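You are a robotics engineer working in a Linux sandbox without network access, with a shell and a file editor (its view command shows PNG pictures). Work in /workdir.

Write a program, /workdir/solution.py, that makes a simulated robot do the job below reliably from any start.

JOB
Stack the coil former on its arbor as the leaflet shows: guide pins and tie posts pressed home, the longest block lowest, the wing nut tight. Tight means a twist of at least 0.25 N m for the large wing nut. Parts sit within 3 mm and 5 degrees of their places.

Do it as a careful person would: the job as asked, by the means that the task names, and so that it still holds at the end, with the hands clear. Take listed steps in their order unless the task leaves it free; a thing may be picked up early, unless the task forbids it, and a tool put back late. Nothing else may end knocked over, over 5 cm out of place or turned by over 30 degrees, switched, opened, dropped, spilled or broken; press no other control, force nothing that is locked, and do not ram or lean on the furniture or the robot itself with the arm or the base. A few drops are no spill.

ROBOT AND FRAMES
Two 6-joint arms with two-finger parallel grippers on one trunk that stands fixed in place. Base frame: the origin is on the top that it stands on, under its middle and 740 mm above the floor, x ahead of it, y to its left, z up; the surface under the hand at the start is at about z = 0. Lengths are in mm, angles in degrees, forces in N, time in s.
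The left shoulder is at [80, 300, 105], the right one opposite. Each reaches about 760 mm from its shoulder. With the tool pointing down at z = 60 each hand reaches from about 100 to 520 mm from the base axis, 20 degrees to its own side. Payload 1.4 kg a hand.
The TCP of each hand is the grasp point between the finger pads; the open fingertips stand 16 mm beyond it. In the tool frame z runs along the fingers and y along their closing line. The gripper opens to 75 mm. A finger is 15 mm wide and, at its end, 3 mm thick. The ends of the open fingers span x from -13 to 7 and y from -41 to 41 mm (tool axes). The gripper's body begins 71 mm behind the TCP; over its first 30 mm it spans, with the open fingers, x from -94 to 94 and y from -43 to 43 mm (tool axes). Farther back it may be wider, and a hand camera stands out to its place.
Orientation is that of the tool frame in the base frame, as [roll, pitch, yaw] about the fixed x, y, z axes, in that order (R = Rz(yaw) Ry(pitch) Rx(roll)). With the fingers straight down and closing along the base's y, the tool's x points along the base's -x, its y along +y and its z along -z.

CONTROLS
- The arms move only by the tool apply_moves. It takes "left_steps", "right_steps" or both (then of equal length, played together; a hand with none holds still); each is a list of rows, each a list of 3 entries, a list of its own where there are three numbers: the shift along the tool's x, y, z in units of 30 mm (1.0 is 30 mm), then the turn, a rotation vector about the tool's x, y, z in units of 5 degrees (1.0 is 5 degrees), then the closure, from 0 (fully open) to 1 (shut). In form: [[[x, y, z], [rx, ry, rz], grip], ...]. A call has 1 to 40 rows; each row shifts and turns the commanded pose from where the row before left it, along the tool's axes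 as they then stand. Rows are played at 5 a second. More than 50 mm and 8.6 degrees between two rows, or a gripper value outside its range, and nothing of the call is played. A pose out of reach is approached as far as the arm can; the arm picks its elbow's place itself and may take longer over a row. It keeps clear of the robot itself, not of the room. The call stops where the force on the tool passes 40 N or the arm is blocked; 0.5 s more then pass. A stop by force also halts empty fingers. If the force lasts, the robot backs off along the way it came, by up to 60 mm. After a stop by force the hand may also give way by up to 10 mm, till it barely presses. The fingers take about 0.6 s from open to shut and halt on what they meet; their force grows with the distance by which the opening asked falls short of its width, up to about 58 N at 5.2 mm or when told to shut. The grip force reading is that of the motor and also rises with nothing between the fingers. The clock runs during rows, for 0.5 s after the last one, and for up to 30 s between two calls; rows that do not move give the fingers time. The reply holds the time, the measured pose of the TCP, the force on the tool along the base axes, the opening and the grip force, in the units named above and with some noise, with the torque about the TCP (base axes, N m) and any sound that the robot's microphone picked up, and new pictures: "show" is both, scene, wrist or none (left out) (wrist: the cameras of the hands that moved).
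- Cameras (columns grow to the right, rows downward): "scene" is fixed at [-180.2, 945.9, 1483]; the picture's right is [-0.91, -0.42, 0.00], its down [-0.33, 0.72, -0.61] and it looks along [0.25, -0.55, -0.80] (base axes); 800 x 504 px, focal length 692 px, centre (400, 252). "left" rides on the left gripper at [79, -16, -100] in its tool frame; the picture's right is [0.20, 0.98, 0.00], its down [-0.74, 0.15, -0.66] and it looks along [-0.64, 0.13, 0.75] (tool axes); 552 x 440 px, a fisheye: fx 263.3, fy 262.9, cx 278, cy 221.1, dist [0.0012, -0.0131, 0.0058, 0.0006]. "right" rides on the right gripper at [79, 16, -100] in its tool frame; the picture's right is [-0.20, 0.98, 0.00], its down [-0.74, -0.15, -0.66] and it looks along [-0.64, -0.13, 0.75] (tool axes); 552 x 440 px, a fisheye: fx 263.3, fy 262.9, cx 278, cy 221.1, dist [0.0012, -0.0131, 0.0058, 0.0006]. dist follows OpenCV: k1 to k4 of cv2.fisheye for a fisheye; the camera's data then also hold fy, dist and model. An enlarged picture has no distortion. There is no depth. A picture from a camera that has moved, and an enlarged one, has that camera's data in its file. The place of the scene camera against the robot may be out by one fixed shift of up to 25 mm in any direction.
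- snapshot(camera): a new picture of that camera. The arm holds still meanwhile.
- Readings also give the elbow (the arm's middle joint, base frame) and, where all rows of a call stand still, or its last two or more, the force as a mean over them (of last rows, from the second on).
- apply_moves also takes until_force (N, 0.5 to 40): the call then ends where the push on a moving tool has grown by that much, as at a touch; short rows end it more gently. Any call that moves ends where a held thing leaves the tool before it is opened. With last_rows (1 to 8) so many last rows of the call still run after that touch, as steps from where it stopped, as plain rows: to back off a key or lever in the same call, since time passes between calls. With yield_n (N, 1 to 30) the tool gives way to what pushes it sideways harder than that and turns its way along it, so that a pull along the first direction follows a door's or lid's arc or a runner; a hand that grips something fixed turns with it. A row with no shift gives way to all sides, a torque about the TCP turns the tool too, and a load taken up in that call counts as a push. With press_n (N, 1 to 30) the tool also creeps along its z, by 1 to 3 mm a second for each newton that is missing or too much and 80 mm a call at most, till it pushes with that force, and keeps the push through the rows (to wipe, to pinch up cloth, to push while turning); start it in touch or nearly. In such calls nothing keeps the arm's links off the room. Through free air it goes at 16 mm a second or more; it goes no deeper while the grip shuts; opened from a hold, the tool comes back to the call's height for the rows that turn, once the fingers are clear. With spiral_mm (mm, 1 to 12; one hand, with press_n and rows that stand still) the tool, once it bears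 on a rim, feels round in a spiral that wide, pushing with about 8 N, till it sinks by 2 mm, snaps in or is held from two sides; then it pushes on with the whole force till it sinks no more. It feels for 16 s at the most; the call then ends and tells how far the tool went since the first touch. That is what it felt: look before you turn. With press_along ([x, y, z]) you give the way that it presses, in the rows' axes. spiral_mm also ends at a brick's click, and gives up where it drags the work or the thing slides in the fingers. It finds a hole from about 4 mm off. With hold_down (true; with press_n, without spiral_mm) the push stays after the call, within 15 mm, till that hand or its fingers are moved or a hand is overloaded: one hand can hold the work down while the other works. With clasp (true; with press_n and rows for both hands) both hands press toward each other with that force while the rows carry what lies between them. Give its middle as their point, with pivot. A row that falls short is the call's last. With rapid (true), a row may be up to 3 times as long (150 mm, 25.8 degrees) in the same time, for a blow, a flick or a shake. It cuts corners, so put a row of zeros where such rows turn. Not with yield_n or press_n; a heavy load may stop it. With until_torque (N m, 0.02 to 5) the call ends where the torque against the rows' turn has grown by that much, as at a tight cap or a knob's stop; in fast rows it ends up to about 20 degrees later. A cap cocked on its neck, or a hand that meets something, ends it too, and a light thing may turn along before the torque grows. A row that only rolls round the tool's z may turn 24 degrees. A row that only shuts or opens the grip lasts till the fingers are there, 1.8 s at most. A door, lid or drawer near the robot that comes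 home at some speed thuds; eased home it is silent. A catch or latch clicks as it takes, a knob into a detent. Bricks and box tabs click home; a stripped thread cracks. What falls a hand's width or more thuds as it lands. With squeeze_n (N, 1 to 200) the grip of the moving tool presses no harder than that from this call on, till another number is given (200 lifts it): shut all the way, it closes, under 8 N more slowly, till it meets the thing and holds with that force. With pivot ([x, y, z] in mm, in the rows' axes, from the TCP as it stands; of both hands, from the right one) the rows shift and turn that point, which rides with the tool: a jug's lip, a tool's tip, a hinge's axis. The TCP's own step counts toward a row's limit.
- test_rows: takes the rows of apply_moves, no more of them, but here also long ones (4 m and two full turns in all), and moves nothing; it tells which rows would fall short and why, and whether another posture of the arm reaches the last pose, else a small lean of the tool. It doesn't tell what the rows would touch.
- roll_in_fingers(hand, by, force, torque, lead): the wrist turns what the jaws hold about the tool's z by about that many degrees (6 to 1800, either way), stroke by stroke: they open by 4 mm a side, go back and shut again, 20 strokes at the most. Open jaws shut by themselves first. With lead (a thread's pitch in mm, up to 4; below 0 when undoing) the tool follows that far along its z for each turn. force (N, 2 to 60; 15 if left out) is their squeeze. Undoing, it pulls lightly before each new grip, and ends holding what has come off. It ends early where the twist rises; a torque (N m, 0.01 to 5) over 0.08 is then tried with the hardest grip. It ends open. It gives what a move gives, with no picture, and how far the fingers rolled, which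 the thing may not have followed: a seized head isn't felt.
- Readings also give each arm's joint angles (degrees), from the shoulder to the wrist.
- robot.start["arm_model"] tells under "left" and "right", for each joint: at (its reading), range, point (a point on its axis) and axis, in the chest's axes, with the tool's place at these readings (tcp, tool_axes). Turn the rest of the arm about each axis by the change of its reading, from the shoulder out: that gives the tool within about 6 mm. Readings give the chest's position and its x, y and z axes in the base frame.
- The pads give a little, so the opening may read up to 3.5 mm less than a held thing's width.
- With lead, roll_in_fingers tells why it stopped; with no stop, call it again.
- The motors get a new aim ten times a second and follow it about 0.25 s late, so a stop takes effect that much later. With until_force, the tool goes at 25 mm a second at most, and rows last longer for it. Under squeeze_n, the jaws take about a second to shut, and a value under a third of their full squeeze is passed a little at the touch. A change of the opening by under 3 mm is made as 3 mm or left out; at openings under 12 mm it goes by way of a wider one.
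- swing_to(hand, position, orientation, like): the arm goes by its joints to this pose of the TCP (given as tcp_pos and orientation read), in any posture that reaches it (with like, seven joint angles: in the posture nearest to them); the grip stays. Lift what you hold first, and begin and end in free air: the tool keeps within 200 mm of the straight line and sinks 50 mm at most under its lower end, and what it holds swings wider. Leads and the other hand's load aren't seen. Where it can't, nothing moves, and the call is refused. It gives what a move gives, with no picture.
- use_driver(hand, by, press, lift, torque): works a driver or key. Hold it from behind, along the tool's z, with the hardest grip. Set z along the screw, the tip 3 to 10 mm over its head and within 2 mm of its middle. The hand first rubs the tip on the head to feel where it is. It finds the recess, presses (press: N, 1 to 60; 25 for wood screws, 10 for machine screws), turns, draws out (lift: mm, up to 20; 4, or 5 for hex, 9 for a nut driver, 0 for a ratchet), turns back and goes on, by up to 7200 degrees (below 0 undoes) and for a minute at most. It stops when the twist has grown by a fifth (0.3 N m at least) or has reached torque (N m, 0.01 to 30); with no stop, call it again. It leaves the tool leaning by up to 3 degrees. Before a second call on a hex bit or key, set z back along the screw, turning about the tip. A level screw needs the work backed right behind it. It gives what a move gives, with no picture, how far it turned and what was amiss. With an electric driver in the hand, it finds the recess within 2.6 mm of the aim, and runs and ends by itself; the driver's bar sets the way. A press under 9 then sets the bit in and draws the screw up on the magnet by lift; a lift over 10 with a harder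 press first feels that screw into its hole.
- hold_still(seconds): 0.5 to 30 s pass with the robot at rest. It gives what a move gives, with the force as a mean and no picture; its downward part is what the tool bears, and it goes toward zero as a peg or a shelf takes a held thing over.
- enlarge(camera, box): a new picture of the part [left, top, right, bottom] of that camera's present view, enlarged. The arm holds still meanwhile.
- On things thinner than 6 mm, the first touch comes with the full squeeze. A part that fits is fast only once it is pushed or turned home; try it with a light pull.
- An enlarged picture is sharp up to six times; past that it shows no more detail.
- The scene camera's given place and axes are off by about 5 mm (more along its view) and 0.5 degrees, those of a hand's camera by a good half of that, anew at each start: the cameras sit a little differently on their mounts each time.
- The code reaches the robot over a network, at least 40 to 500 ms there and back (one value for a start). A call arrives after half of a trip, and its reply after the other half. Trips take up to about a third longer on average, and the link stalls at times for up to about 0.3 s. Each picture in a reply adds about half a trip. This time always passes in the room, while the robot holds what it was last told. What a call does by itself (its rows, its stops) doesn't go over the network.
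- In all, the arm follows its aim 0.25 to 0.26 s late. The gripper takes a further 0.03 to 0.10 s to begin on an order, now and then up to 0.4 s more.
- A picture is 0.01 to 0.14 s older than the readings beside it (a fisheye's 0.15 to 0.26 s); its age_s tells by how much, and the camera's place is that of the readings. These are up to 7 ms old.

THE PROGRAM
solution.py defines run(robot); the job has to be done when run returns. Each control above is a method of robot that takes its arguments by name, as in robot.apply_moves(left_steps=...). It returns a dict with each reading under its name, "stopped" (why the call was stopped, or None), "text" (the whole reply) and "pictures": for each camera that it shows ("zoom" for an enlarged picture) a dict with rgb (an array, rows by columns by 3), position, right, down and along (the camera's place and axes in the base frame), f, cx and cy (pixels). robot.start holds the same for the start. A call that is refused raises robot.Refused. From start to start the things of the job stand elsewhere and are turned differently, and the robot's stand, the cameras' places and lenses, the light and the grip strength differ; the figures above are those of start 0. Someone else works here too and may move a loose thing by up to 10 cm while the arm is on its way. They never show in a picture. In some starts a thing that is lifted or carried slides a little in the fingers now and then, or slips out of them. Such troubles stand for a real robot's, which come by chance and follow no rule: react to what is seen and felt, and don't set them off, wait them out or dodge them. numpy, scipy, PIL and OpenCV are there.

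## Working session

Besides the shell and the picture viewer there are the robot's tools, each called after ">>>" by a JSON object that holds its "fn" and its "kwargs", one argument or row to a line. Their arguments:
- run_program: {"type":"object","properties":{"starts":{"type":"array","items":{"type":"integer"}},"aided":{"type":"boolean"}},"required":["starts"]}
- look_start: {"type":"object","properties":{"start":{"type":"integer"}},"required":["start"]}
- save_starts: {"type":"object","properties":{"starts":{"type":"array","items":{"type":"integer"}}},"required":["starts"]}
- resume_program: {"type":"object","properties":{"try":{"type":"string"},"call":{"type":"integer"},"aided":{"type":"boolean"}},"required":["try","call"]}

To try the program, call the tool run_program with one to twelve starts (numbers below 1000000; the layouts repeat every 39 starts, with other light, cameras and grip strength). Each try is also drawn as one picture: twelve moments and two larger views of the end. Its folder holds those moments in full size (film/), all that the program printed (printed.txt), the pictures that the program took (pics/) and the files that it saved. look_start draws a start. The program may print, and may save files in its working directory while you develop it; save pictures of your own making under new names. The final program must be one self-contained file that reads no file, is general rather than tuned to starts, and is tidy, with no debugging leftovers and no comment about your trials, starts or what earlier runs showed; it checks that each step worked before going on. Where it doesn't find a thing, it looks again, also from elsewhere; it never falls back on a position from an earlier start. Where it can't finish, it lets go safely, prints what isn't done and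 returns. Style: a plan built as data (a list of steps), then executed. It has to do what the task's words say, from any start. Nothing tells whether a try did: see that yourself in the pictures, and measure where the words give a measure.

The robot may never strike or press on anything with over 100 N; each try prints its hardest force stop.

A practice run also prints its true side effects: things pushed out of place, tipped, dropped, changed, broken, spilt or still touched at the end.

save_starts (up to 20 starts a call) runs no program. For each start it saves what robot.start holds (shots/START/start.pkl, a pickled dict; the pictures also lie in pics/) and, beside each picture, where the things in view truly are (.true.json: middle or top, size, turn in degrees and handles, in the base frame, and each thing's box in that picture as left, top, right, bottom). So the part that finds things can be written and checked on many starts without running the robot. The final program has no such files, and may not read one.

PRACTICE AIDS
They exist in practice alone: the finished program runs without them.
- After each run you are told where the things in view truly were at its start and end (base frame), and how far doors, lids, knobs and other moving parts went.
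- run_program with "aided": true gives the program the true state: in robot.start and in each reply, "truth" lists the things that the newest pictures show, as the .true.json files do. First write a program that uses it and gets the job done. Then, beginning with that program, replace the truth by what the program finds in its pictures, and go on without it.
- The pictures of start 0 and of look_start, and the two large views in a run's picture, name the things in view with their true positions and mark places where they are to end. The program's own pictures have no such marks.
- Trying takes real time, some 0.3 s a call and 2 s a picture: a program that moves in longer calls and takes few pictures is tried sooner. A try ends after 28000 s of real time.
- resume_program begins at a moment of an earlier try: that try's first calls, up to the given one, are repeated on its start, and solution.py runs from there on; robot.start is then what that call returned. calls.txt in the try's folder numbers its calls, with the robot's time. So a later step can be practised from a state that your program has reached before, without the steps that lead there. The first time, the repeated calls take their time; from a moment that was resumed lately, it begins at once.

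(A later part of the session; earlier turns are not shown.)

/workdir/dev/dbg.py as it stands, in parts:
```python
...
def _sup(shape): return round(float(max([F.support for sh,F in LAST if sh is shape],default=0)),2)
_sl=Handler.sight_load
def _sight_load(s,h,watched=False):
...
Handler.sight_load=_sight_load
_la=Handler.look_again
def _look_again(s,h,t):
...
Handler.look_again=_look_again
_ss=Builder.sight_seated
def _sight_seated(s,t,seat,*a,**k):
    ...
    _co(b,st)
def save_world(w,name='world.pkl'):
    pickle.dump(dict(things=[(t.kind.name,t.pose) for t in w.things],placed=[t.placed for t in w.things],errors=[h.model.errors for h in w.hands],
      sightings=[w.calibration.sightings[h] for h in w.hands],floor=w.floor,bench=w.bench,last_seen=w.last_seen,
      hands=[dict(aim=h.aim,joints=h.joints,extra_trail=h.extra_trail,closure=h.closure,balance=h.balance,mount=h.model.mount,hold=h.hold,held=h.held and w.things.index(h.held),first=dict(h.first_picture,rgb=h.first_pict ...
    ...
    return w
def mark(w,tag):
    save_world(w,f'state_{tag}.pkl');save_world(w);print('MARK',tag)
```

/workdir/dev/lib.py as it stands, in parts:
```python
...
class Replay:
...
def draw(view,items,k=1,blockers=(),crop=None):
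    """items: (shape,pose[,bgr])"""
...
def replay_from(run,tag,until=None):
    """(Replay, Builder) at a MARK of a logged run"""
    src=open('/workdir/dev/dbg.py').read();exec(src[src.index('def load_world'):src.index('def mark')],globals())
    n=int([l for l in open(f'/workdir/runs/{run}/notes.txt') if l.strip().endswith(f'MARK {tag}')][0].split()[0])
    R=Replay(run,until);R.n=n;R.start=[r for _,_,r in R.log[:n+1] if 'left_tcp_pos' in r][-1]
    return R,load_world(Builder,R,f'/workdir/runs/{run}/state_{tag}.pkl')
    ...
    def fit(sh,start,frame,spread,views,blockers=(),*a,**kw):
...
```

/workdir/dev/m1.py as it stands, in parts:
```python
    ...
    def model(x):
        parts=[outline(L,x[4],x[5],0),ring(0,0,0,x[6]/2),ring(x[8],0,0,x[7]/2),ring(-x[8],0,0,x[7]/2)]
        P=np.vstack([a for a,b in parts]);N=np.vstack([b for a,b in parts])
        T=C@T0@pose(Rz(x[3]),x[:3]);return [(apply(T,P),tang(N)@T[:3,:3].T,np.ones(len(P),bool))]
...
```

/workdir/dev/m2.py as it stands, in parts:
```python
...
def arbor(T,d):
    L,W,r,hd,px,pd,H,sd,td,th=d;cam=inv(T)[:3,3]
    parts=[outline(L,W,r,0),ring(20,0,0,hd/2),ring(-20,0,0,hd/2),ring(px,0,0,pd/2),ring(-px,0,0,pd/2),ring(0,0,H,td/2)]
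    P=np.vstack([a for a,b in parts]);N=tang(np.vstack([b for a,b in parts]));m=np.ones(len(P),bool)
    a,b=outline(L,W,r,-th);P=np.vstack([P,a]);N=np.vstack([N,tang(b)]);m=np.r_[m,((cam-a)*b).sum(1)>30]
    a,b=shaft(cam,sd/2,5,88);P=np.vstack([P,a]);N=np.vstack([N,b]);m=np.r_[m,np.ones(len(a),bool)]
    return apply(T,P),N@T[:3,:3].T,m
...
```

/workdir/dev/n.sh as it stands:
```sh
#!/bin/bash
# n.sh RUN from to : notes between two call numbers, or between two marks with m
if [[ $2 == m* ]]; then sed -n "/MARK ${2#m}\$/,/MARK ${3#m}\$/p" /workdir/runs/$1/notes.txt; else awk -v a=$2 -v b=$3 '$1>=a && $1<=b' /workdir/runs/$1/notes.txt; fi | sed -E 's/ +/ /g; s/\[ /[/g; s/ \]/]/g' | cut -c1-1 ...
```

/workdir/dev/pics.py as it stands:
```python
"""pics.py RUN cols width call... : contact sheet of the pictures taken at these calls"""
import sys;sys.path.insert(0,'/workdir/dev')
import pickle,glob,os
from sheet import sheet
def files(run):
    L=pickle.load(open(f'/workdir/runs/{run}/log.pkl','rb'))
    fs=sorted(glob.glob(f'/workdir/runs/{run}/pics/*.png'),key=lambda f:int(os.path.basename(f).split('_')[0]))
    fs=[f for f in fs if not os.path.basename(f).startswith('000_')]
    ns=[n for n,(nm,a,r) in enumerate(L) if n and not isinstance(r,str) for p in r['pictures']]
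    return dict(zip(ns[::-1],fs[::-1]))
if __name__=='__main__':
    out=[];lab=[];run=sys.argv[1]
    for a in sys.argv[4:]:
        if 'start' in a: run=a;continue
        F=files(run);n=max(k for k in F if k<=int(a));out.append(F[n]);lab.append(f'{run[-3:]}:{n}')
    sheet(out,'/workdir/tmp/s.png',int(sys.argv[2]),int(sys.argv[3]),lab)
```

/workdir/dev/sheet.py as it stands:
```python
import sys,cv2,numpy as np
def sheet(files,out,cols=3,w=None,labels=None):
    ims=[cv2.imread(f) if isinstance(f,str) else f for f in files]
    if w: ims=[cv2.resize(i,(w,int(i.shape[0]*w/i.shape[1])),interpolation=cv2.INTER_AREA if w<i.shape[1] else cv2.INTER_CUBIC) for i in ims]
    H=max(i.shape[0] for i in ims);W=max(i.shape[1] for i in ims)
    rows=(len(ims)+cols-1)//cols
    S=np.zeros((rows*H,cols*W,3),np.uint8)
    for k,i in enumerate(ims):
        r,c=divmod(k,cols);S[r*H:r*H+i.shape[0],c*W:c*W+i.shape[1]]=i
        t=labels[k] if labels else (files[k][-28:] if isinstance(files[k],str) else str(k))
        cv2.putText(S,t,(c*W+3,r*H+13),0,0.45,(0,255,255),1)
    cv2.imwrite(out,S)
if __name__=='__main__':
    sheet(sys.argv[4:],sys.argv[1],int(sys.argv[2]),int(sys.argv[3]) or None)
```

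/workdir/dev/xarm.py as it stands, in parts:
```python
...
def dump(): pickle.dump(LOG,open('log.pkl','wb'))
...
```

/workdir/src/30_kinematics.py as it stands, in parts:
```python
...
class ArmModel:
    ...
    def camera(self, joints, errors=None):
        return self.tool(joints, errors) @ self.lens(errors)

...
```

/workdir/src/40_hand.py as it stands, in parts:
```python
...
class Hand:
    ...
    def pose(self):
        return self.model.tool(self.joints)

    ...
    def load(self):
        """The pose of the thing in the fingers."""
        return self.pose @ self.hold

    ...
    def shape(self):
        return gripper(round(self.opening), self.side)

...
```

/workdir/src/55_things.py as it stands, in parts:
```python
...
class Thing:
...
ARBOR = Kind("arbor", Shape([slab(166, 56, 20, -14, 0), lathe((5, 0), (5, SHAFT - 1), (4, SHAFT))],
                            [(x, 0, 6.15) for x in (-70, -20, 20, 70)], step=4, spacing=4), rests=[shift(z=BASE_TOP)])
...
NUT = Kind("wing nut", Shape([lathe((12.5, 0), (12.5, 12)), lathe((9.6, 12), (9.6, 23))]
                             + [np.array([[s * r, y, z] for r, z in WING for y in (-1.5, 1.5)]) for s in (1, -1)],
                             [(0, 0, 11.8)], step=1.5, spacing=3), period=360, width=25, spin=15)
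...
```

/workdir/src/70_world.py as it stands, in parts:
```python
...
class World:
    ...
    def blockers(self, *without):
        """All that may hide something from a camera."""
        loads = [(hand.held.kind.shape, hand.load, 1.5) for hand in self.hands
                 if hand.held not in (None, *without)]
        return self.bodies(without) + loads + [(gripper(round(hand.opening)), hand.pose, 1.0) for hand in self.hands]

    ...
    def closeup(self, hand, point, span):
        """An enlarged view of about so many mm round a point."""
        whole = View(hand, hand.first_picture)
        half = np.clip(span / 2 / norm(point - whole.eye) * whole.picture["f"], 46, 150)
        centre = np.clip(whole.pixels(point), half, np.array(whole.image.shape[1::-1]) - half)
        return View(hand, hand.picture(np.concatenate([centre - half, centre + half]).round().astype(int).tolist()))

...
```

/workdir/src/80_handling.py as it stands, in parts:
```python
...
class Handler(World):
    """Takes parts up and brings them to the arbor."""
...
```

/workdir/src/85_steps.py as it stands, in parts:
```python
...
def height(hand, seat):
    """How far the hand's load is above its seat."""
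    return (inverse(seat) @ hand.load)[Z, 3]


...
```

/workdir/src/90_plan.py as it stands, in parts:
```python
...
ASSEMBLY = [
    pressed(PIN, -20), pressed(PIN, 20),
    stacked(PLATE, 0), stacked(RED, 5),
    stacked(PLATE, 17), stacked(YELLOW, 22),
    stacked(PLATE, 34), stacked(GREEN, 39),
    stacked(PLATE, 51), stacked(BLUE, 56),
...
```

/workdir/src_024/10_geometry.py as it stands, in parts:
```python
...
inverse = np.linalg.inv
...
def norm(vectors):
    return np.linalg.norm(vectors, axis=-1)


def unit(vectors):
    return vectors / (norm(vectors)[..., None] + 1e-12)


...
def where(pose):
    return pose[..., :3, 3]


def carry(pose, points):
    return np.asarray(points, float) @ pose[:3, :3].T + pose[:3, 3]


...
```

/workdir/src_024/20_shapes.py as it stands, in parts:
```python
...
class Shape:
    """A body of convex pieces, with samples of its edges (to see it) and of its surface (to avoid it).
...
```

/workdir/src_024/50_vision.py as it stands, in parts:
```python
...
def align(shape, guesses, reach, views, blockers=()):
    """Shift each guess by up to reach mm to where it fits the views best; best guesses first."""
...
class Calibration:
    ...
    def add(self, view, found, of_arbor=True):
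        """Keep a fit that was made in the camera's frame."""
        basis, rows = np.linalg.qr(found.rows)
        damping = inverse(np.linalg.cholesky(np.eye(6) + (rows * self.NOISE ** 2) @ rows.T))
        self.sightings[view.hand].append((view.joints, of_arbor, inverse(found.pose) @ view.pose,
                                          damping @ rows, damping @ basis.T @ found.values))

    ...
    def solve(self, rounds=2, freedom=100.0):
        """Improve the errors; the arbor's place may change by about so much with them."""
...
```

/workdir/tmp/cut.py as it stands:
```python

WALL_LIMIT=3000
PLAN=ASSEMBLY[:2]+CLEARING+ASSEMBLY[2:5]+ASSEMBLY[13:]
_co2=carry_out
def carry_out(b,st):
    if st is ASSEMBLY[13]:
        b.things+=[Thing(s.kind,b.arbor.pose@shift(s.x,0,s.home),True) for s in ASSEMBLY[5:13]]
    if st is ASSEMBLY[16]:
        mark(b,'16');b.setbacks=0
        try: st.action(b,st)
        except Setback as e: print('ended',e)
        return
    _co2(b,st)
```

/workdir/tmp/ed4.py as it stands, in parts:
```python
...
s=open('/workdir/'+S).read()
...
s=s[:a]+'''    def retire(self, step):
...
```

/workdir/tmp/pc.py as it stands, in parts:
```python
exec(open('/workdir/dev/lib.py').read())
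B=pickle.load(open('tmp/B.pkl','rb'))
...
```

```bash
cd /workdir; ls runs/027_start226/film; dev/n.sh 027_start226 290 337 | tail -22; python3 - <<'E'
import sys;sys.path.insert(0,'dev')
from pics import files
import cv2,numpy as np
F=files('027_start226')
a=cv2.imread(F[238]);b=cv2.imread(F[239])
c=lambda im,x,y:cv2.resize(im[y-70:y+70,x-70:x+70],None,fx=5,fy=5,interpolation=cv2.INTER_CUBIC)
cv2.imwrite('tmp/s.png',np.hstack([c(a,285,305),c(b,262,305)]))
E
```

```text
00_0s.png
01_42s.png
02_95s.png
03_142s.png
04_210s.png
05_299s.png
06_423s.png
07_595s.png
08_829s.png
09_991s.png
10_1159s.png
11_1346s.png
300 698s load 0.64 [-1.2 -4.5 -0.1 1.2 1. -2.] w 11.4 at [1.8 6.1 1.3 0.1 -2. 2.5] F 1.7
301 703s dip 0 5 [2.4 2.2 1.6 0.6 -0.8 0.2] F 3.1
303 703s load 0.59 [-0. 0. 0.1 -0.2 -1. -0.3] w 11.4 at [1.8 2. 1.3 0.3 0.2 0.1] F 3.1
303 703s rub 3
307 714s load 0.62 [-0.1 0. 0.2 -0. 0.2 -0.2] w 11.4 at [-1.3 0.5 1.3 0.2 -0.8 0.3] F -0.5
307 714s Setback: the tie post does not go into its hole.
312 734s again 0.72 [-0.4 0.6 -4. -4.2 -0.2 0.]
312 734s put down at [337. 50. 6.]
312 734s choose tie post left 18 lean 60 [-11. 0. 37.] at [325. 40. 7.]
314 745s again 0.73 [-0. 2.4 2.2 -0.1 -0.5 0.1]
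319 755s load 0.76 [-0.2 0.3 0. 0.2 -3.2 -0.5] w 11.9
319 755s placing 12 low -10.0
323 766s load 0.55 [-0.7 2.7 1.9 -0.6 2. -1.4] w 11.9 at [1.3 5. 25. -0.4 2.1 1.4] F 0.86
324 772s dip 0 5 [1.5 4. -0.1 0.9 -0.7 -0.2] F 1.3
326 772s load 0.74 [-0.2 0.9 0.7 -0.3 0.7 -0.5] w 11.9 at [1.7 4.9 -0.4 0.6 0. 0.3] F 1.3
327 776s dip 0 5 [2.2 -0. -0.9 0. -0.3 -0.1] F 2.5
329 776s load 0.76 [0.9 0.5 -0.9 -0.2 0.1 -0.3] w 11.9 at [0.9 0.6 -1.2 -0.1 -0.2 0.2] F 2.5
329 776s rub 3
333 786s load 0.74 [-1.1 -0.6 1.4 0.3 -0.9 0.3] w 11.9 at [0. -0. -8.6 -0.1 0.1 -0.3] F -0.4
335 791s HEARD snap
337 796s MARK 15
337 796s move out wing nut left -8 at [150. 218. 9.] w 25 51.0 tilt 20 roll 20 skew 9
```

View /workdir/tmp/s.png

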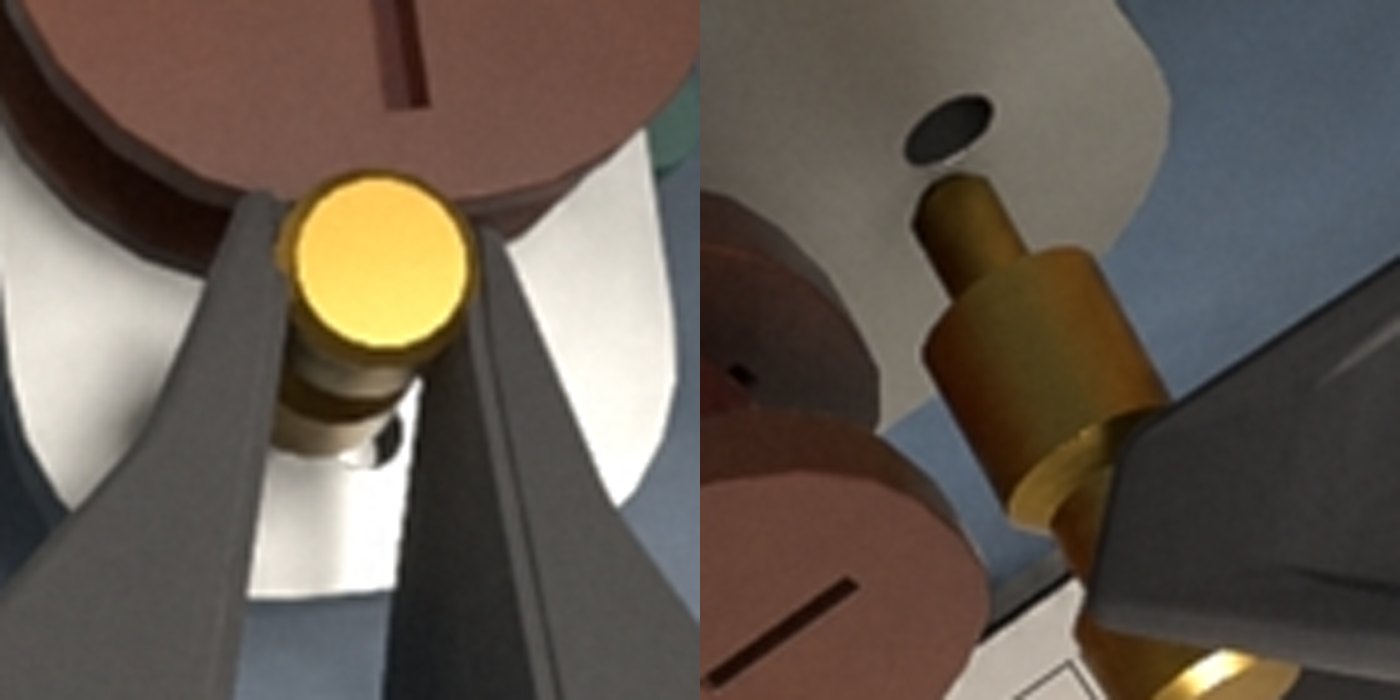

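```bash
cd /workdir; export OMP_NUM_THREADS=1; rm -rf src_027; cp -r src src_027; cp tmp/cut.py src_027/cut.txt; cat > dev/ds.py <<'E'
"""ds.py RUN... : replay whole runs with the code that made them (src + tmp/cut.py) and keep the state at every sighting"""
exec(open('/workdir/dev/lib.py').read())
src=open('/workdir/dev/dbg.py').read();exec(src[src.index('def save_world'):src.index('def mark')])
def mark(*a): pass
def print(*a): pass
import builtins
EV=[];CUR={}
def snap(w): return dict(things=[(t.kind.name,t.pose,t.placed) for t in w.things],last_seen=w.last_seen,setbacks=w.setbacks,
    hands=[dict(joints=h.joints,opening=h.opening,hold=h.hold,held=h.held and w.things.index(h.held),errors=h.model.errors) for h in w.hands])
def hook(cls,name,f):
    g=getattr(cls,name)
    def h(s,*a,**k):
        e=dict(what=name,n=R.n,state=snap(s),step=CUR.get('k'),seat=CUR.get('seat'),**f(s,*a,**k));EV.append(e);r=g(s,*a,**k);e['after']=snap(s);return r
    setattr(cls,name,h)
hook(Handler,'sight_load',lambda s,h,watched=False:dict(hand=s.hands.index(h),watched=watched))
hook(Handler,'look_again',lambda s,h,t:dict(hand=s.hands.index(h),thing=s.things.index(t)))
hook(Handler,'watch',lambda s,h,t,p:dict(hand=s.hands.index(h),target=t,postures=p))
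hook(Builder,'sight_seated',lambda s,t,seat,heights,hands,enough=.4:dict(thing=s.things.index(t),at=seat,heights=heights,hands=[s.hands.index(h) for h in hands]))
hook(Builder,'leave',lambda s,h,st,seat:dict(hand=s.hands.index(h)))
_f=Handler.fetch
def fetch(s,st): r=_f(s,st);CUR['seat']=r[1].seat;return r
Handler.fetch=fetch
_d=dip
def dip(h,seat,rim,depth,sway):
    _d(h,seat,rim,depth,sway)
    if rim and depth>0 and height(h,seat)<rim-6: EV.append(dict(what='pass',n=R.n,rim=rim,joints=h.joints,step=CUR['k']))
_co=carry_out
def carry_out(b,st):
    k=[s is st for s in ASSEMBLY];CUR['k']=k.index(True) if True in k else -1;_co(b,st)
exec(open('/workdir/tmp/cut.py').read())
for run in sys.argv[1:]:
    R,W=replay_from(run,0);EV.clear()
    for h in W.hands: h.anchored=True
    try:
        for st in PLAN: carry_out(W,st)
    except (Replay.End,Setback) as e: builtins.print(e)
    builtins.print(run,R.n,len(R.log),len(EV),flush=True);pickle.dump(EV,open(f'/workdir/runs/{run}/events.pkl','wb'))
E
A=$(cd runs; ls -d 027*); (timeout 570 python3 dev/ds.py $(echo $A | cut -d' ' -f1-6) > tmp/a.txt 2>&1 & timeout 570 python3 dev/ds.py $(echo $A | cut -d' ' -f7-12) > tmp/b.txt 2>&1; wait); cat tmp/a.txt tmp/b.txt
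```

```text
027_start208 449 451 79
027_start210 516 518 112
the wing nut was given up
027_start213 537 546 126
the plate was given up
027_start218 413 418 72
027_start224 423 426 91
027_start225 390 392 84
end of log
027_start226 537 538 127
027_start227 283 286 65
027_start230 474 477 98
```

```bash
cd /workdir; export OMP_NUM_THREADS=1; (timeout 570 python3 dev/ds.py 027_start219 > tmp/a.txt 2>&1 & timeout 570 python3 dev/ds.py 027_start233 027_start222 > tmp/b.txt 2>&1; wait); cat tmp/a.txt tmp/b.txt; dev/n.sh 027_start213 m15 m16 | head -30; python3 dev/pics.py 027_start224 4 420 273 274 027_start225 281 282 027_start233 425 426 027_start213 509 510 027_start219 299 300 027_start230 320 321
```

```text
027_start219 406 408 83
027_start233 539 541 116
the tie post was given up
027_start222 560 568 154
498 1135s MARK 15
498 1135s choose wing nut right 5 lean -60 [-6. 10. 9.] at [158. -123. 11.]
501 1144s again 0.8 [-1.7 0.2 -0.9 0.6 -0.2 0.7]
505 1154s load 0.44 [0.7 0.3 -3. -0.3 2.2 0.8] w 22.4
505 1154s placing 13 low 105.0
510 1168s load 0.35 [-0. -0. 0. -0. -0. 0.] w 22.4 at [-1.4 0.8 142.9 0.4 0.3 -0.2] F -1.44
510 1168s Setback: the wing nut does not show well in the fingers.
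511 1168s load 0.48 [-2.3 -0.6 9.5 -0.3 17. 0.1] w 22.4
511 1168s placing 8 low 102.0
514 1188s Setback: the left arm finds no place to look from.
516 1189s load 0.46 [-0.6 -0.2 1.2 -0.3 1.8 0.] w 22.4
516 1189s placing 8 low 102.0
517 1192s Setback: the left arm finds no place to look from.
518 1194s Setback: there is no place to take the wing nut anew.
519 1194s load 0.47 [-2.2 -1.6 2.7 -0.1 -1.2 1.4] w 22.4
519 1194s placing 7 low 99.0
521 1204s Setback: the left arm finds no place to look from.
523 1206s load 0.54 [-0.2 -0.2 0.3 0.2 -0.3 0.6] w 22.4
523 1206s placing 7 low 99.0
524 1209s Setback: the left arm finds no place to look from.
525 1211s Setback: there is no place to take the wing nut anew.
526 1211s load 0.51 [-3.3 -0.6 0.8 -1.1 11.9 0.9] w 22.4
526 1211s placing 5 low 99.0
532 1238s load 0.32 [0. 0. -0. -0. -0. 0.] w 22.4 at [-0.2 1.3 145.1 0. 0.3 0.1] F -1.64
532 1238s Setback: the wing nut does not show well in the fingers.
533 1238s load 0.48 [-0.1 -0.4 0.1 -1. -0.3 0.1] w 22.4
533 1238s placing 6 low 99.0
537 1251s load 0.29 [0. 0. -0. -0. 0. 0.] w 22.4 at [-0.3 1.3 144.9 -0.2 1.2 -0.5] F -1.64
537 1251s Setback: the wing nut does not show well in the fingers.
537 1251s Stopped: the wing nut was given up. Not done: stack wing nut, screw_down wing nut.
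```

View /workdir/tmp/s.png

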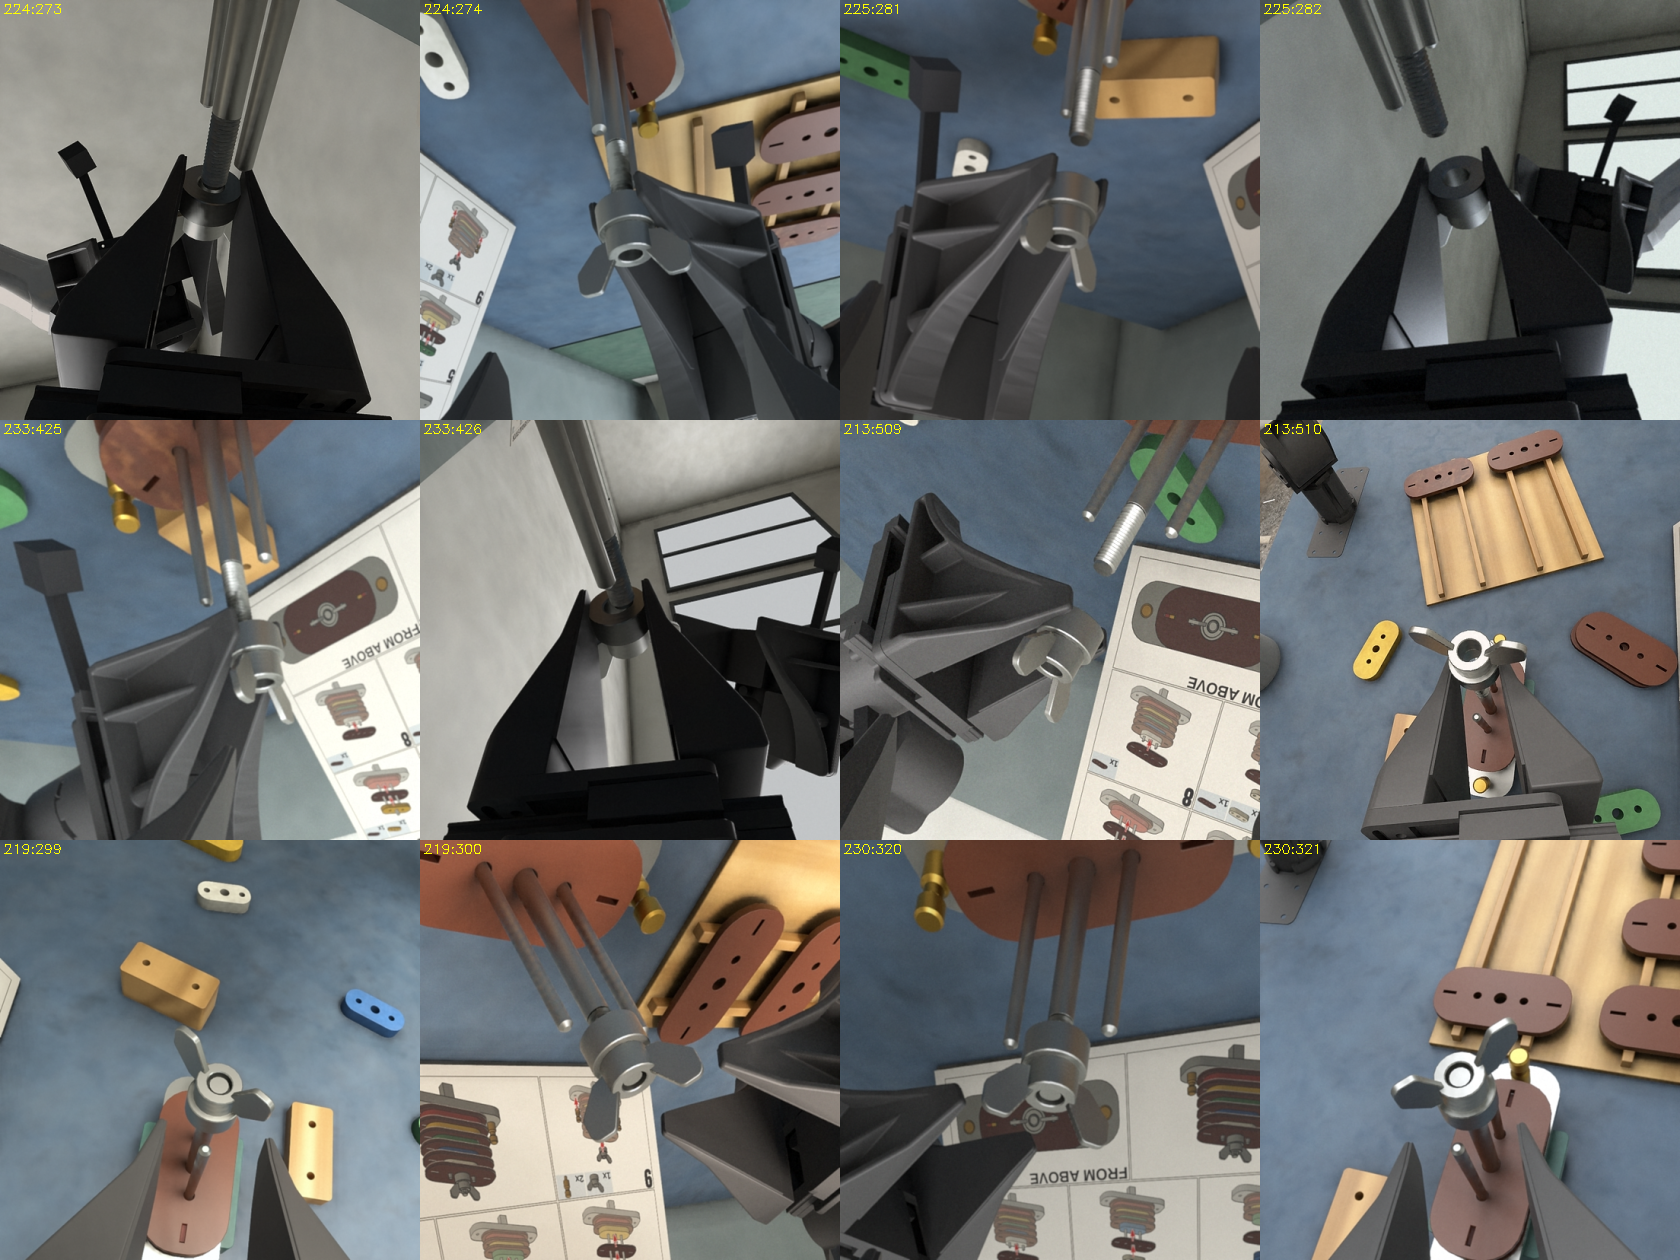

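```bash
cd /workdir; export OMP_NUM_THREADS=1; cat > dev/ev.py <<'E'
"""helpers for events.pkl"""
exec(open('/workdir/dev/lib.py').read())
KINDS={k.name:k for k in list(globals().values()) if isinstance(k,Kind)}
def events(run):
    R,W=replay_from(run,0);W.things0=None
    return R,W,pickle.load(open(f'/workdir/runs/{run}/events.pkl','rb'))
def restore(R,W,e,ghost=False,errors=False):
    s=e['state'];R.n=e['n'];W.things=[Thing(KINDS[k],p,pl) for k,p,pl in s['things']];W.arbor=W.calibration.arbor=W.things[0];W.last_seen=s['last_seen'];W.setbacks=s['setbacks']
    for h,d in zip(W.hands,s['hands']):
        h.joints,h.opening,h.hold=d['joints'],d['opening'],d['hold'];h.held=d['held'] and W.things[d['held']]
        if errors: h.model.errors=d['errors']
    if not ghost: W.things=[t for n,t in enumerate(W.things) if n<19 or not t.placed]
E
cat > tmp/x1.py <<'E'
exec(open('/workdir/dev/ev.py').read())
@functools.lru_cache(maxsize=None)
def assembled(*parts):
    return Shape([hull.points + (x, 0, z) for kind, x, z in ((ARBOR,0,0),*parts) for hull in kind.shape.hulls], ARBOR.shape.holes, step=4)
def ref(W,view,doubt):
    placed=[t for t in W.things if t.placed and t.kind is not NUT];rigid=[t for t in placed if t.kind.long_axis==Z]
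    sh=lambda ts:assembled(*[(t.kind,*where(inverse(W.arbor.pose)@t.pose)[::2].round()) for t in ts])
    g=align(sh(placed),[W.arbor.pose],2+10*doubt,[view],W.blockers(W.arbor,*placed))
    return fit(sh(rigid),W.arbor.pose,view.pose,doubt*np.array([5,5,5,1,1,1]),[view],W.blockers(W.arbor,*rigid),guess=g[0] if g else None),sh(rigid),rigid
IM=[]
for run in sys.argv[1:]:
    R,W,EV=events('027_start'+run);first=False;e0=[h.model.errors for h in W.hands];out=[]
    for e in EV:
        if e['what']=='watch': first=True
        if e['what']=='sight_load' and e['watched'] and first:
            first=False;restore(R,W,e);hand=W.hands[e['hand']];P=where(hand.load);o=f"{e['step']}:"
            for h in W.hands:
                v=W.closeup(h,P,150);F,sh,rigid=ref(W,v,.6)
                true=W.arbor.pose@inverse(F.pose)@v.pose;loc=carry(inverse(true),P)
                d1=norm(carry(v.pose,loc)-P);d0=norm(carry(h.model.camera(v.joints,e0[W.hands.index(h)]),loc)-P)
                if F.support>.5: W.calibration.add(v,F);W.calibration.solve(1,.01)
                d2=norm(carry(h.model.camera(v.joints),loc)-P)
                o+=f"{'o' if h is hand else 'w'}{F.support*100:.0f}[{d0:.1f} {d1:.1f} {d2:.1f}]"
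                if F.support<.5 and len(IM)<12: IM.append(draw(v,[(sh,F.pose)],1,W.blockers(W.arbor,*rigid)))
            out.append(o)
    print(run,' '.join(out[:13]),flush=True)
if IM: sheet(IM,f'/workdir/tmp/s{sys.argv[1]}.png',4,420)
E
(python3 tmp/x1.py 208 210 213 218 219 222 > tmp/a.txt 2>&1 & python3 tmp/x1.py 224 225 226 227 230 233 > tmp/b.txt 2>&1; wait); cat tmp/a.txt tmp/b.txt
```

```text
208 0:w81[2.6 2.6 2.2]o86[0.3 0.3 0.2] 1:w84[2.4 2.4 2.0]o84[1.1 0.9 0.4] 2:o81[1.5 1.8 1.3]w80[1.1 2.0 1.2] 3:w82[0.8 0.7 0.6]o79[1.5 1.5 1.4] 4:o83[0.7 0.3 0.3]w78[0.9 0.8 0.5] 13:w62[2.4 2.3 2.0]o92[1.0 0.9 0.6] 14:o83[1.3 1.9 1.7]w79[2.2 2.2 1.9] 15:w66[1.6 1.7 1.6]o53[0.8 1.4 1.3]
210 0:w82[1.5 1.5 1.0]o92[0.5 0.5 0.2] 1:o77[2.1 2.3 1.4]w81[0.6 0.6 0.4] 2:o65[1.5 1.4 1.0]w56[3.6 3.4 3.2] 3:w65[4.0 4.0 3.8]o82[0.7 0.6 0.6] 4:o82[1.6 1.1 1.0]w75[2.3 2.2 2.0] 13:w87[2.6 2.4 2.0]o84[4.2 3.6 2.5] 14:o77[3.5 2.7 2.4]w75[2.7 2.5 2.0] 14:o75[1.3 1.4 1.0]w85[1.2 0.6 0.4] 14:o78[2.3 1.0 0.8]w81[2.4 1.9 1.6] 14:o73[1.7 0.7 0.6]w83[1.2 0.8 0.6] 15:o72[1.7 0.5 0.4]w64[0.8 0.7 0.6]
213 0:w86[1.8 1.8 1.7]o89[1.1 1.1 0.4] 1:w81[2.5 2.0 1.5]o91[1.4 1.3 0.9] 2:o80[1.9 1.6 1.4]w72[2.7 2.2 2.0] 2:o78[0.7 1.1 0.9]w89[0.8 0.5 0.3] 2:o81[0.7 1.3 1.0]w74[2.1 1.5 1.4] 2:o83[0.7 0.8 0.7]w76[1.6 0.7 0.5] 2:o84[0.7 0.6 0.5]w74[1.7 1.2 1.0] 2:o83[1.6 1.8 1.7]w78[1.5 0.5 0.4] 2:o86[0.7 0.4 0.4]w85[0.6 1.3 1.2] 3:w80[1.5 1.0 0.9]o85[1.2 1.2 1.0] 4:o81[1.6 1.8 1.7]w79[1.5 1.5 1.4] 13:w66[2.2 2.1 1.8]o94[1.7 2.2 1.8] 14:o87[2.9 1.1 0.8]w76[3.4 2.9 2.7]
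218 0:w79[2.1 2.1 1.9]o83[0.6 0.6 0.3] 1:w86[0.6 0.8 0.4]o83[2.5 2.0 1.5] 2:o59[2.4 2.3 2.2]w54[2.5 2.2 1.8] 2:o64[1.4 1.8 1.5]w86[1.7 1.8 1.5] 2:o78[1.4 1.3 1.0]w66[1.4 1.5 1.3] 2:o72[1.1 0.6 0.4]w90[1.8 1.7 1.2] 2:o54[1.4 1.1 1.0]w63[1.9 1.6 1.4] 2:o68[1.8 1.0 0.9]w72[0.8 0.7 0.6] 2:o69[1.3 0.5 0.4]w64[1.8 1.4 1.2]
219 0:w83[2.0 2.0 1.4]o89[0.9 0.9 0.4] 1:o81[1.5 0.9 0.5]w70[2.0 1.7 1.3] 2:o81[0.9 0.8 0.5]w73[1.5 1.1 0.6] 3:o80[1.0 0.5 0.4]w87[1.1 1.6 1.3] 4:o57[3.8 3.2 3.2]w72[2.4 2.0 1.7] 13:w85[1.7 1.2 1.1]o91[2.3 1.1 0.6] 14:o75[3.8 4.9 3.5]w87[2.0 2.2 1.9] 15:o78[3.0 2.3 1.7]w70[1.4 0.3 0.2]
222 0:w81[1.8 1.8 1.3]o93[1.3 1.3 0.6] 1:o88[1.6 1.0 0.4]w78[2.2 2.1 1.8] 2:o78[1.6 1.0 0.7]w72[1.6 1.3 1.2] 3:o71[1.3 0.9 0.9]w75[2.1 1.5 1.4] 4:o81[1.5 1.1 0.9]w74[2.9 2.7 2.4] 13:w72[1.8 0.7 0.6]o74[2.7 2.7 2.0] 13:w83[2.0 2.3 2.0]o86[2.5 1.0 0.6] 13:w81[4.1 3.1 2.7]o86[2.9 0.8 0.6] 13:w80[2.5 2.2 1.9]o93[1.3 0.5 0.4] 13:w83[1.2 0.9 0.8]o90[1.4 0.6 0.5] 13:w90[2.6 1.8 1.4]o79[2.8 0.4 0.3] 13:w82[3.1 1.7 1.6]o82[2.8 0.3 0.2] 13:w81[1.6 1.1 1.0]o85[2.6 0.3 0.3]
224 0:w90[1.4 1.4 1.0]o96[1.2 1.1 0.8] 1:w80[1.6 0.5 0.3]o80[2.2 1.7 1.3] 2:o83[1.8 2.4 2.1]w73[2.9 2.5 1.9] 3:w76[1.4 1.4 1.4]o80[0.7 0.6 0.5] 4:o80[1.5 1.5 1.2]w71[2.6 1.5 1.1] 13:w85[2.7 2.0 1.7]o96[2.8 1.5 1.1] 14:o90[3.2 0.7 0.5]w83[2.0 2.6 1.9] 15:o79[4.9 0.8 0.5]w69[0.7 1.2 0.9] 15:o85[5.3 1.3 1.0]w73[1.1 1.1 1.0]
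225 0:w86[3.9 3.9 3.2]o82[1.8 1.8 1.3] 1:w91[6.0 5.4 4.7]o72[2.2 2.1 1.5] 2:o61[2.9 3.0 2.6]w69[1.5 1.7 1.7] 3:w60[3.8 3.8 3.6]o67[1.7 1.7 1.6] 4:o79[1.9 1.5 1.2]w69[1.2 1.1 0.8] 13:w73[0.9 1.2 1.1]o83[3.2 2.5 2.0] 14:o71[1.0 2.0 1.3]w91[2.9 2.4 2.0] 15:w67[3.3 2.4 2.1]o74[2.3 1.2 1.0] 15:w59[1.2 1.1 1.1]o75[1.7 0.9 0.7]
226 0:w94[3.0 3.0 1.9]o82[0.9 0.9 0.2] 1:w78[2.1 0.6 0.2]o85[4.1 3.0 2.1] 2:o72[3.2 3.1 2.6]w50[2.4 2.0 1.6] 3:w73[3.2 2.4 2.3]o79[2.1 0.9 0.7] 4:o70[1.0 0.9 0.8]w64[1.7 1.6 1.2] 13:w80[3.1 3.3 2.9]o85[4.6 1.4 0.7] 14:o76[7.0 2.6 1.8]w82[2.6 1.4 1.0] 14:o71[7.3 1.6 1.1]w87[2.3 1.3 1.1] 14:o76[7.2 1.0 0.8]w84[3.7 1.0 0.7] 14:o84[3.2 2.2 1.7]w88[3.5 0.9 0.7] 15:w79[0.9 0.9 0.8]o82[4.4 2.1 1.7] 15:w67[4.1 2.3 2.0]o75[5.0 1.8 1.4] 15:w77[1.2 1.3 1.1]o77[4.7 1.1 0.9]
227 0:w81[2.4 2.4 1.9]o89[1.0 1.0 0.6] 1:o88[1.8 1.9 1.1]w82[1.8 1.8 1.5] 2:o62[1.4 1.6 1.5]w52[3.0 3.0 2.6] 3:w76[1.3 1.3 1.0]o74[0.7 0.9 0.8] 4:o78[0.7 1.3 1.2]w73[1.8 1.6 1.5] 13:w83[3.0 2.7 2.4]o89[2.3 1.8 1.2] 14:o77[2.8 4.5 3.1]w69[1.8 1.8 1.2] 15:w74[2.2 2.8 2.4]o75[1.4 1.5 1.1]
230 0:w80[1.2 1.2 0.9]o84[0.8 0.8 0.3] 1:w76[3.5 3.3 2.5]o83[3.3 2.5 2.0] 2:o81[0.5 0.9 0.6]w67[2.4 2.6 2.3] 3:w79[2.7 1.5 1.3]o80[0.5 0.2 0.2] 4:o78[1.0 0.3 0.3]w69[1.8 1.4 1.1] 13:w81[1.1 1.5 1.3]o85[4.2 3.3 2.3] 13:w82[4.3 2.8 2.4]o92[5.1 2.7 1.9] 14:o81[3.0 0.9 0.8]w83[2.7 3.5 3.0] 15:w76[1.2 1.0 0.8]o72[3.5 1.0 0.8]
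233 0:w82[3.2 3.2 2.5]o89[1.1 1.0 0.5] 1:o83[2.9 1.7 0.9]w87[4.1 4.2 3.8] 2:o66[0.4 0.4 0.4]w71[2.3 1.8 1.4] 3:o77[1.1 1.5 1.5]w77[3.8 3.3 2.8] 4:o52[1.3 1.2 1.1]w35[6.5 5.9 5.9] 4:o44[1.4 1.8 1.8]w76[2.0 1.2 0.8] 4:o61[0.4 0.5 0.5]w49[3.0 2.8 2.8] 4:o46[1.8 1.4 1.4]w58[2.2 1.8 1.6] 13:w84[3.6 1.8 1.6]o92[3.4 2.5 2.0] 14:o67[1.1 5.8 4.1]w93[2.1 2.2 1.6] 15:w72[2.9 2.7 2.4]o65[2.1 2.9 1.8] 15:w69[2.0 2.1 1.9]o73[4.6 2.4 2.2]
```

```bash
cd /workdir; export OMP_NUM_THREADS=1; python3 - <<'E'
s=open('tmp/x1.py').read()
s=s.replace("d1=norm(","ax=np.linalg.svd([P-v.eye])[2][::-1];ax[2]=unit(P-v.eye);ax[0]=unit(np.cross(ax[2],[0,0,1]));ax[1]=np.cross(ax[2],ax[0]);d1=ax@(").replace("d0=norm(","d0=ax@(").replace("d2=norm(","d2=ax@(")
i=s.index('                o+=f"');j=s.index('\n',i)
s=s[:i]+"                ALL.append((int(run),e['step'],h is hand,F.support,*d0,*d1,*d2))"+s[j:]
s=s.replace("IM=[]","IM=[];ALL=[]").replace("    print(run,' '.join(out[:13]),flush=True)\n","")+"\nnp.save(f'/workdir/tmp/x{sys.argv[1]}.npy',np.array(ALL))"
open('tmp/x2.py','w').write(s)
E
(python3 tmp/x2.py 208 210 213 218 219 222 > tmp/a.txt 2>&1 & python3 tmp/x2.py 224 225 226 227 230 233 > tmp/b.txt 2>&1; wait); cat tmp/a.txt tmp/b.txt; python3 - <<'E'
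import numpy as np
np.set_printoptions(precision=2,suppress=True,linewidth=200)
A=np.vstack([np.load('/workdir/tmp/x208.npy'),np.load('/workdir/tmp/x224.npy')])
_,i=np.unique(A[:,:3],axis=0,return_index=True);A=A[i]
for own in(1,0):
  for st in((0,),(1,),(2,3,4),(13,14),(15,)):
    B=A[(A[:,2]==own)&np.isin(A[:,1],st)];print(own,st,len(B),'mean',B[:,4:7].mean(0),'rms',np.sqrt((B[:,4:]**2).mean(0)))
E
```

```text
1 (0,) 12 mean [-0.14 -0.36 -0.16] rms [0.58 0.69 0.5  0.57 0.68 0.5  0.36 0.37 0.26]
1 (1,) 12 mean [ 1.01 -0.61 -0.5 ] rms [1.93 1.04 0.94 1.48 0.83 0.85 0.99 0.57 0.6 ]
1 (2, 3, 4) 34 mean [-0.42 -0.13 -0.56] rms [0.94 0.71 1.13 0.91 0.7  1.01 0.72 0.6  0.98]
1 (13, 14) 21 mean [-0.19 -0.34 -0.56] rms [2.65 1.47 1.16 2.02 1.64 0.95 1.31 1.26 0.85]
1 (15,) 10 mean [-0.75 -1.49 -0.57] rms [2.   1.76 1.35 1.15 0.97 0.93 0.83 0.74 0.76]
0 (0,) 12 mean [ 0.84 -0.   -0.81] rms [1.53 1.33 1.23 1.53 1.33 1.23 1.34 0.97 0.86]
0 (1,) 12 mean [ 0.3   1.06 -0.69] rms [1.79 1.88 1.14 1.51 1.83 1.03 1.32 1.54 0.82]
0 (2, 3, 4) 34 mean [-0.05 -1.19  0.22] rms [0.92 1.5  1.88 1.02 1.08 1.79 0.91 0.89 1.67]
0 (13, 14) 21 mean [ 0.14 -0.61 -0.92] rms [1.49 1.35 1.38 1.52 1.32 0.97 1.33 1.11 0.78]
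0 (15,) 10 mean [-0.64 -0.45 -0.49] rms [1.29 0.84 0.95 1.29 0.72 0.78 1.09 0.61 0.78]
```

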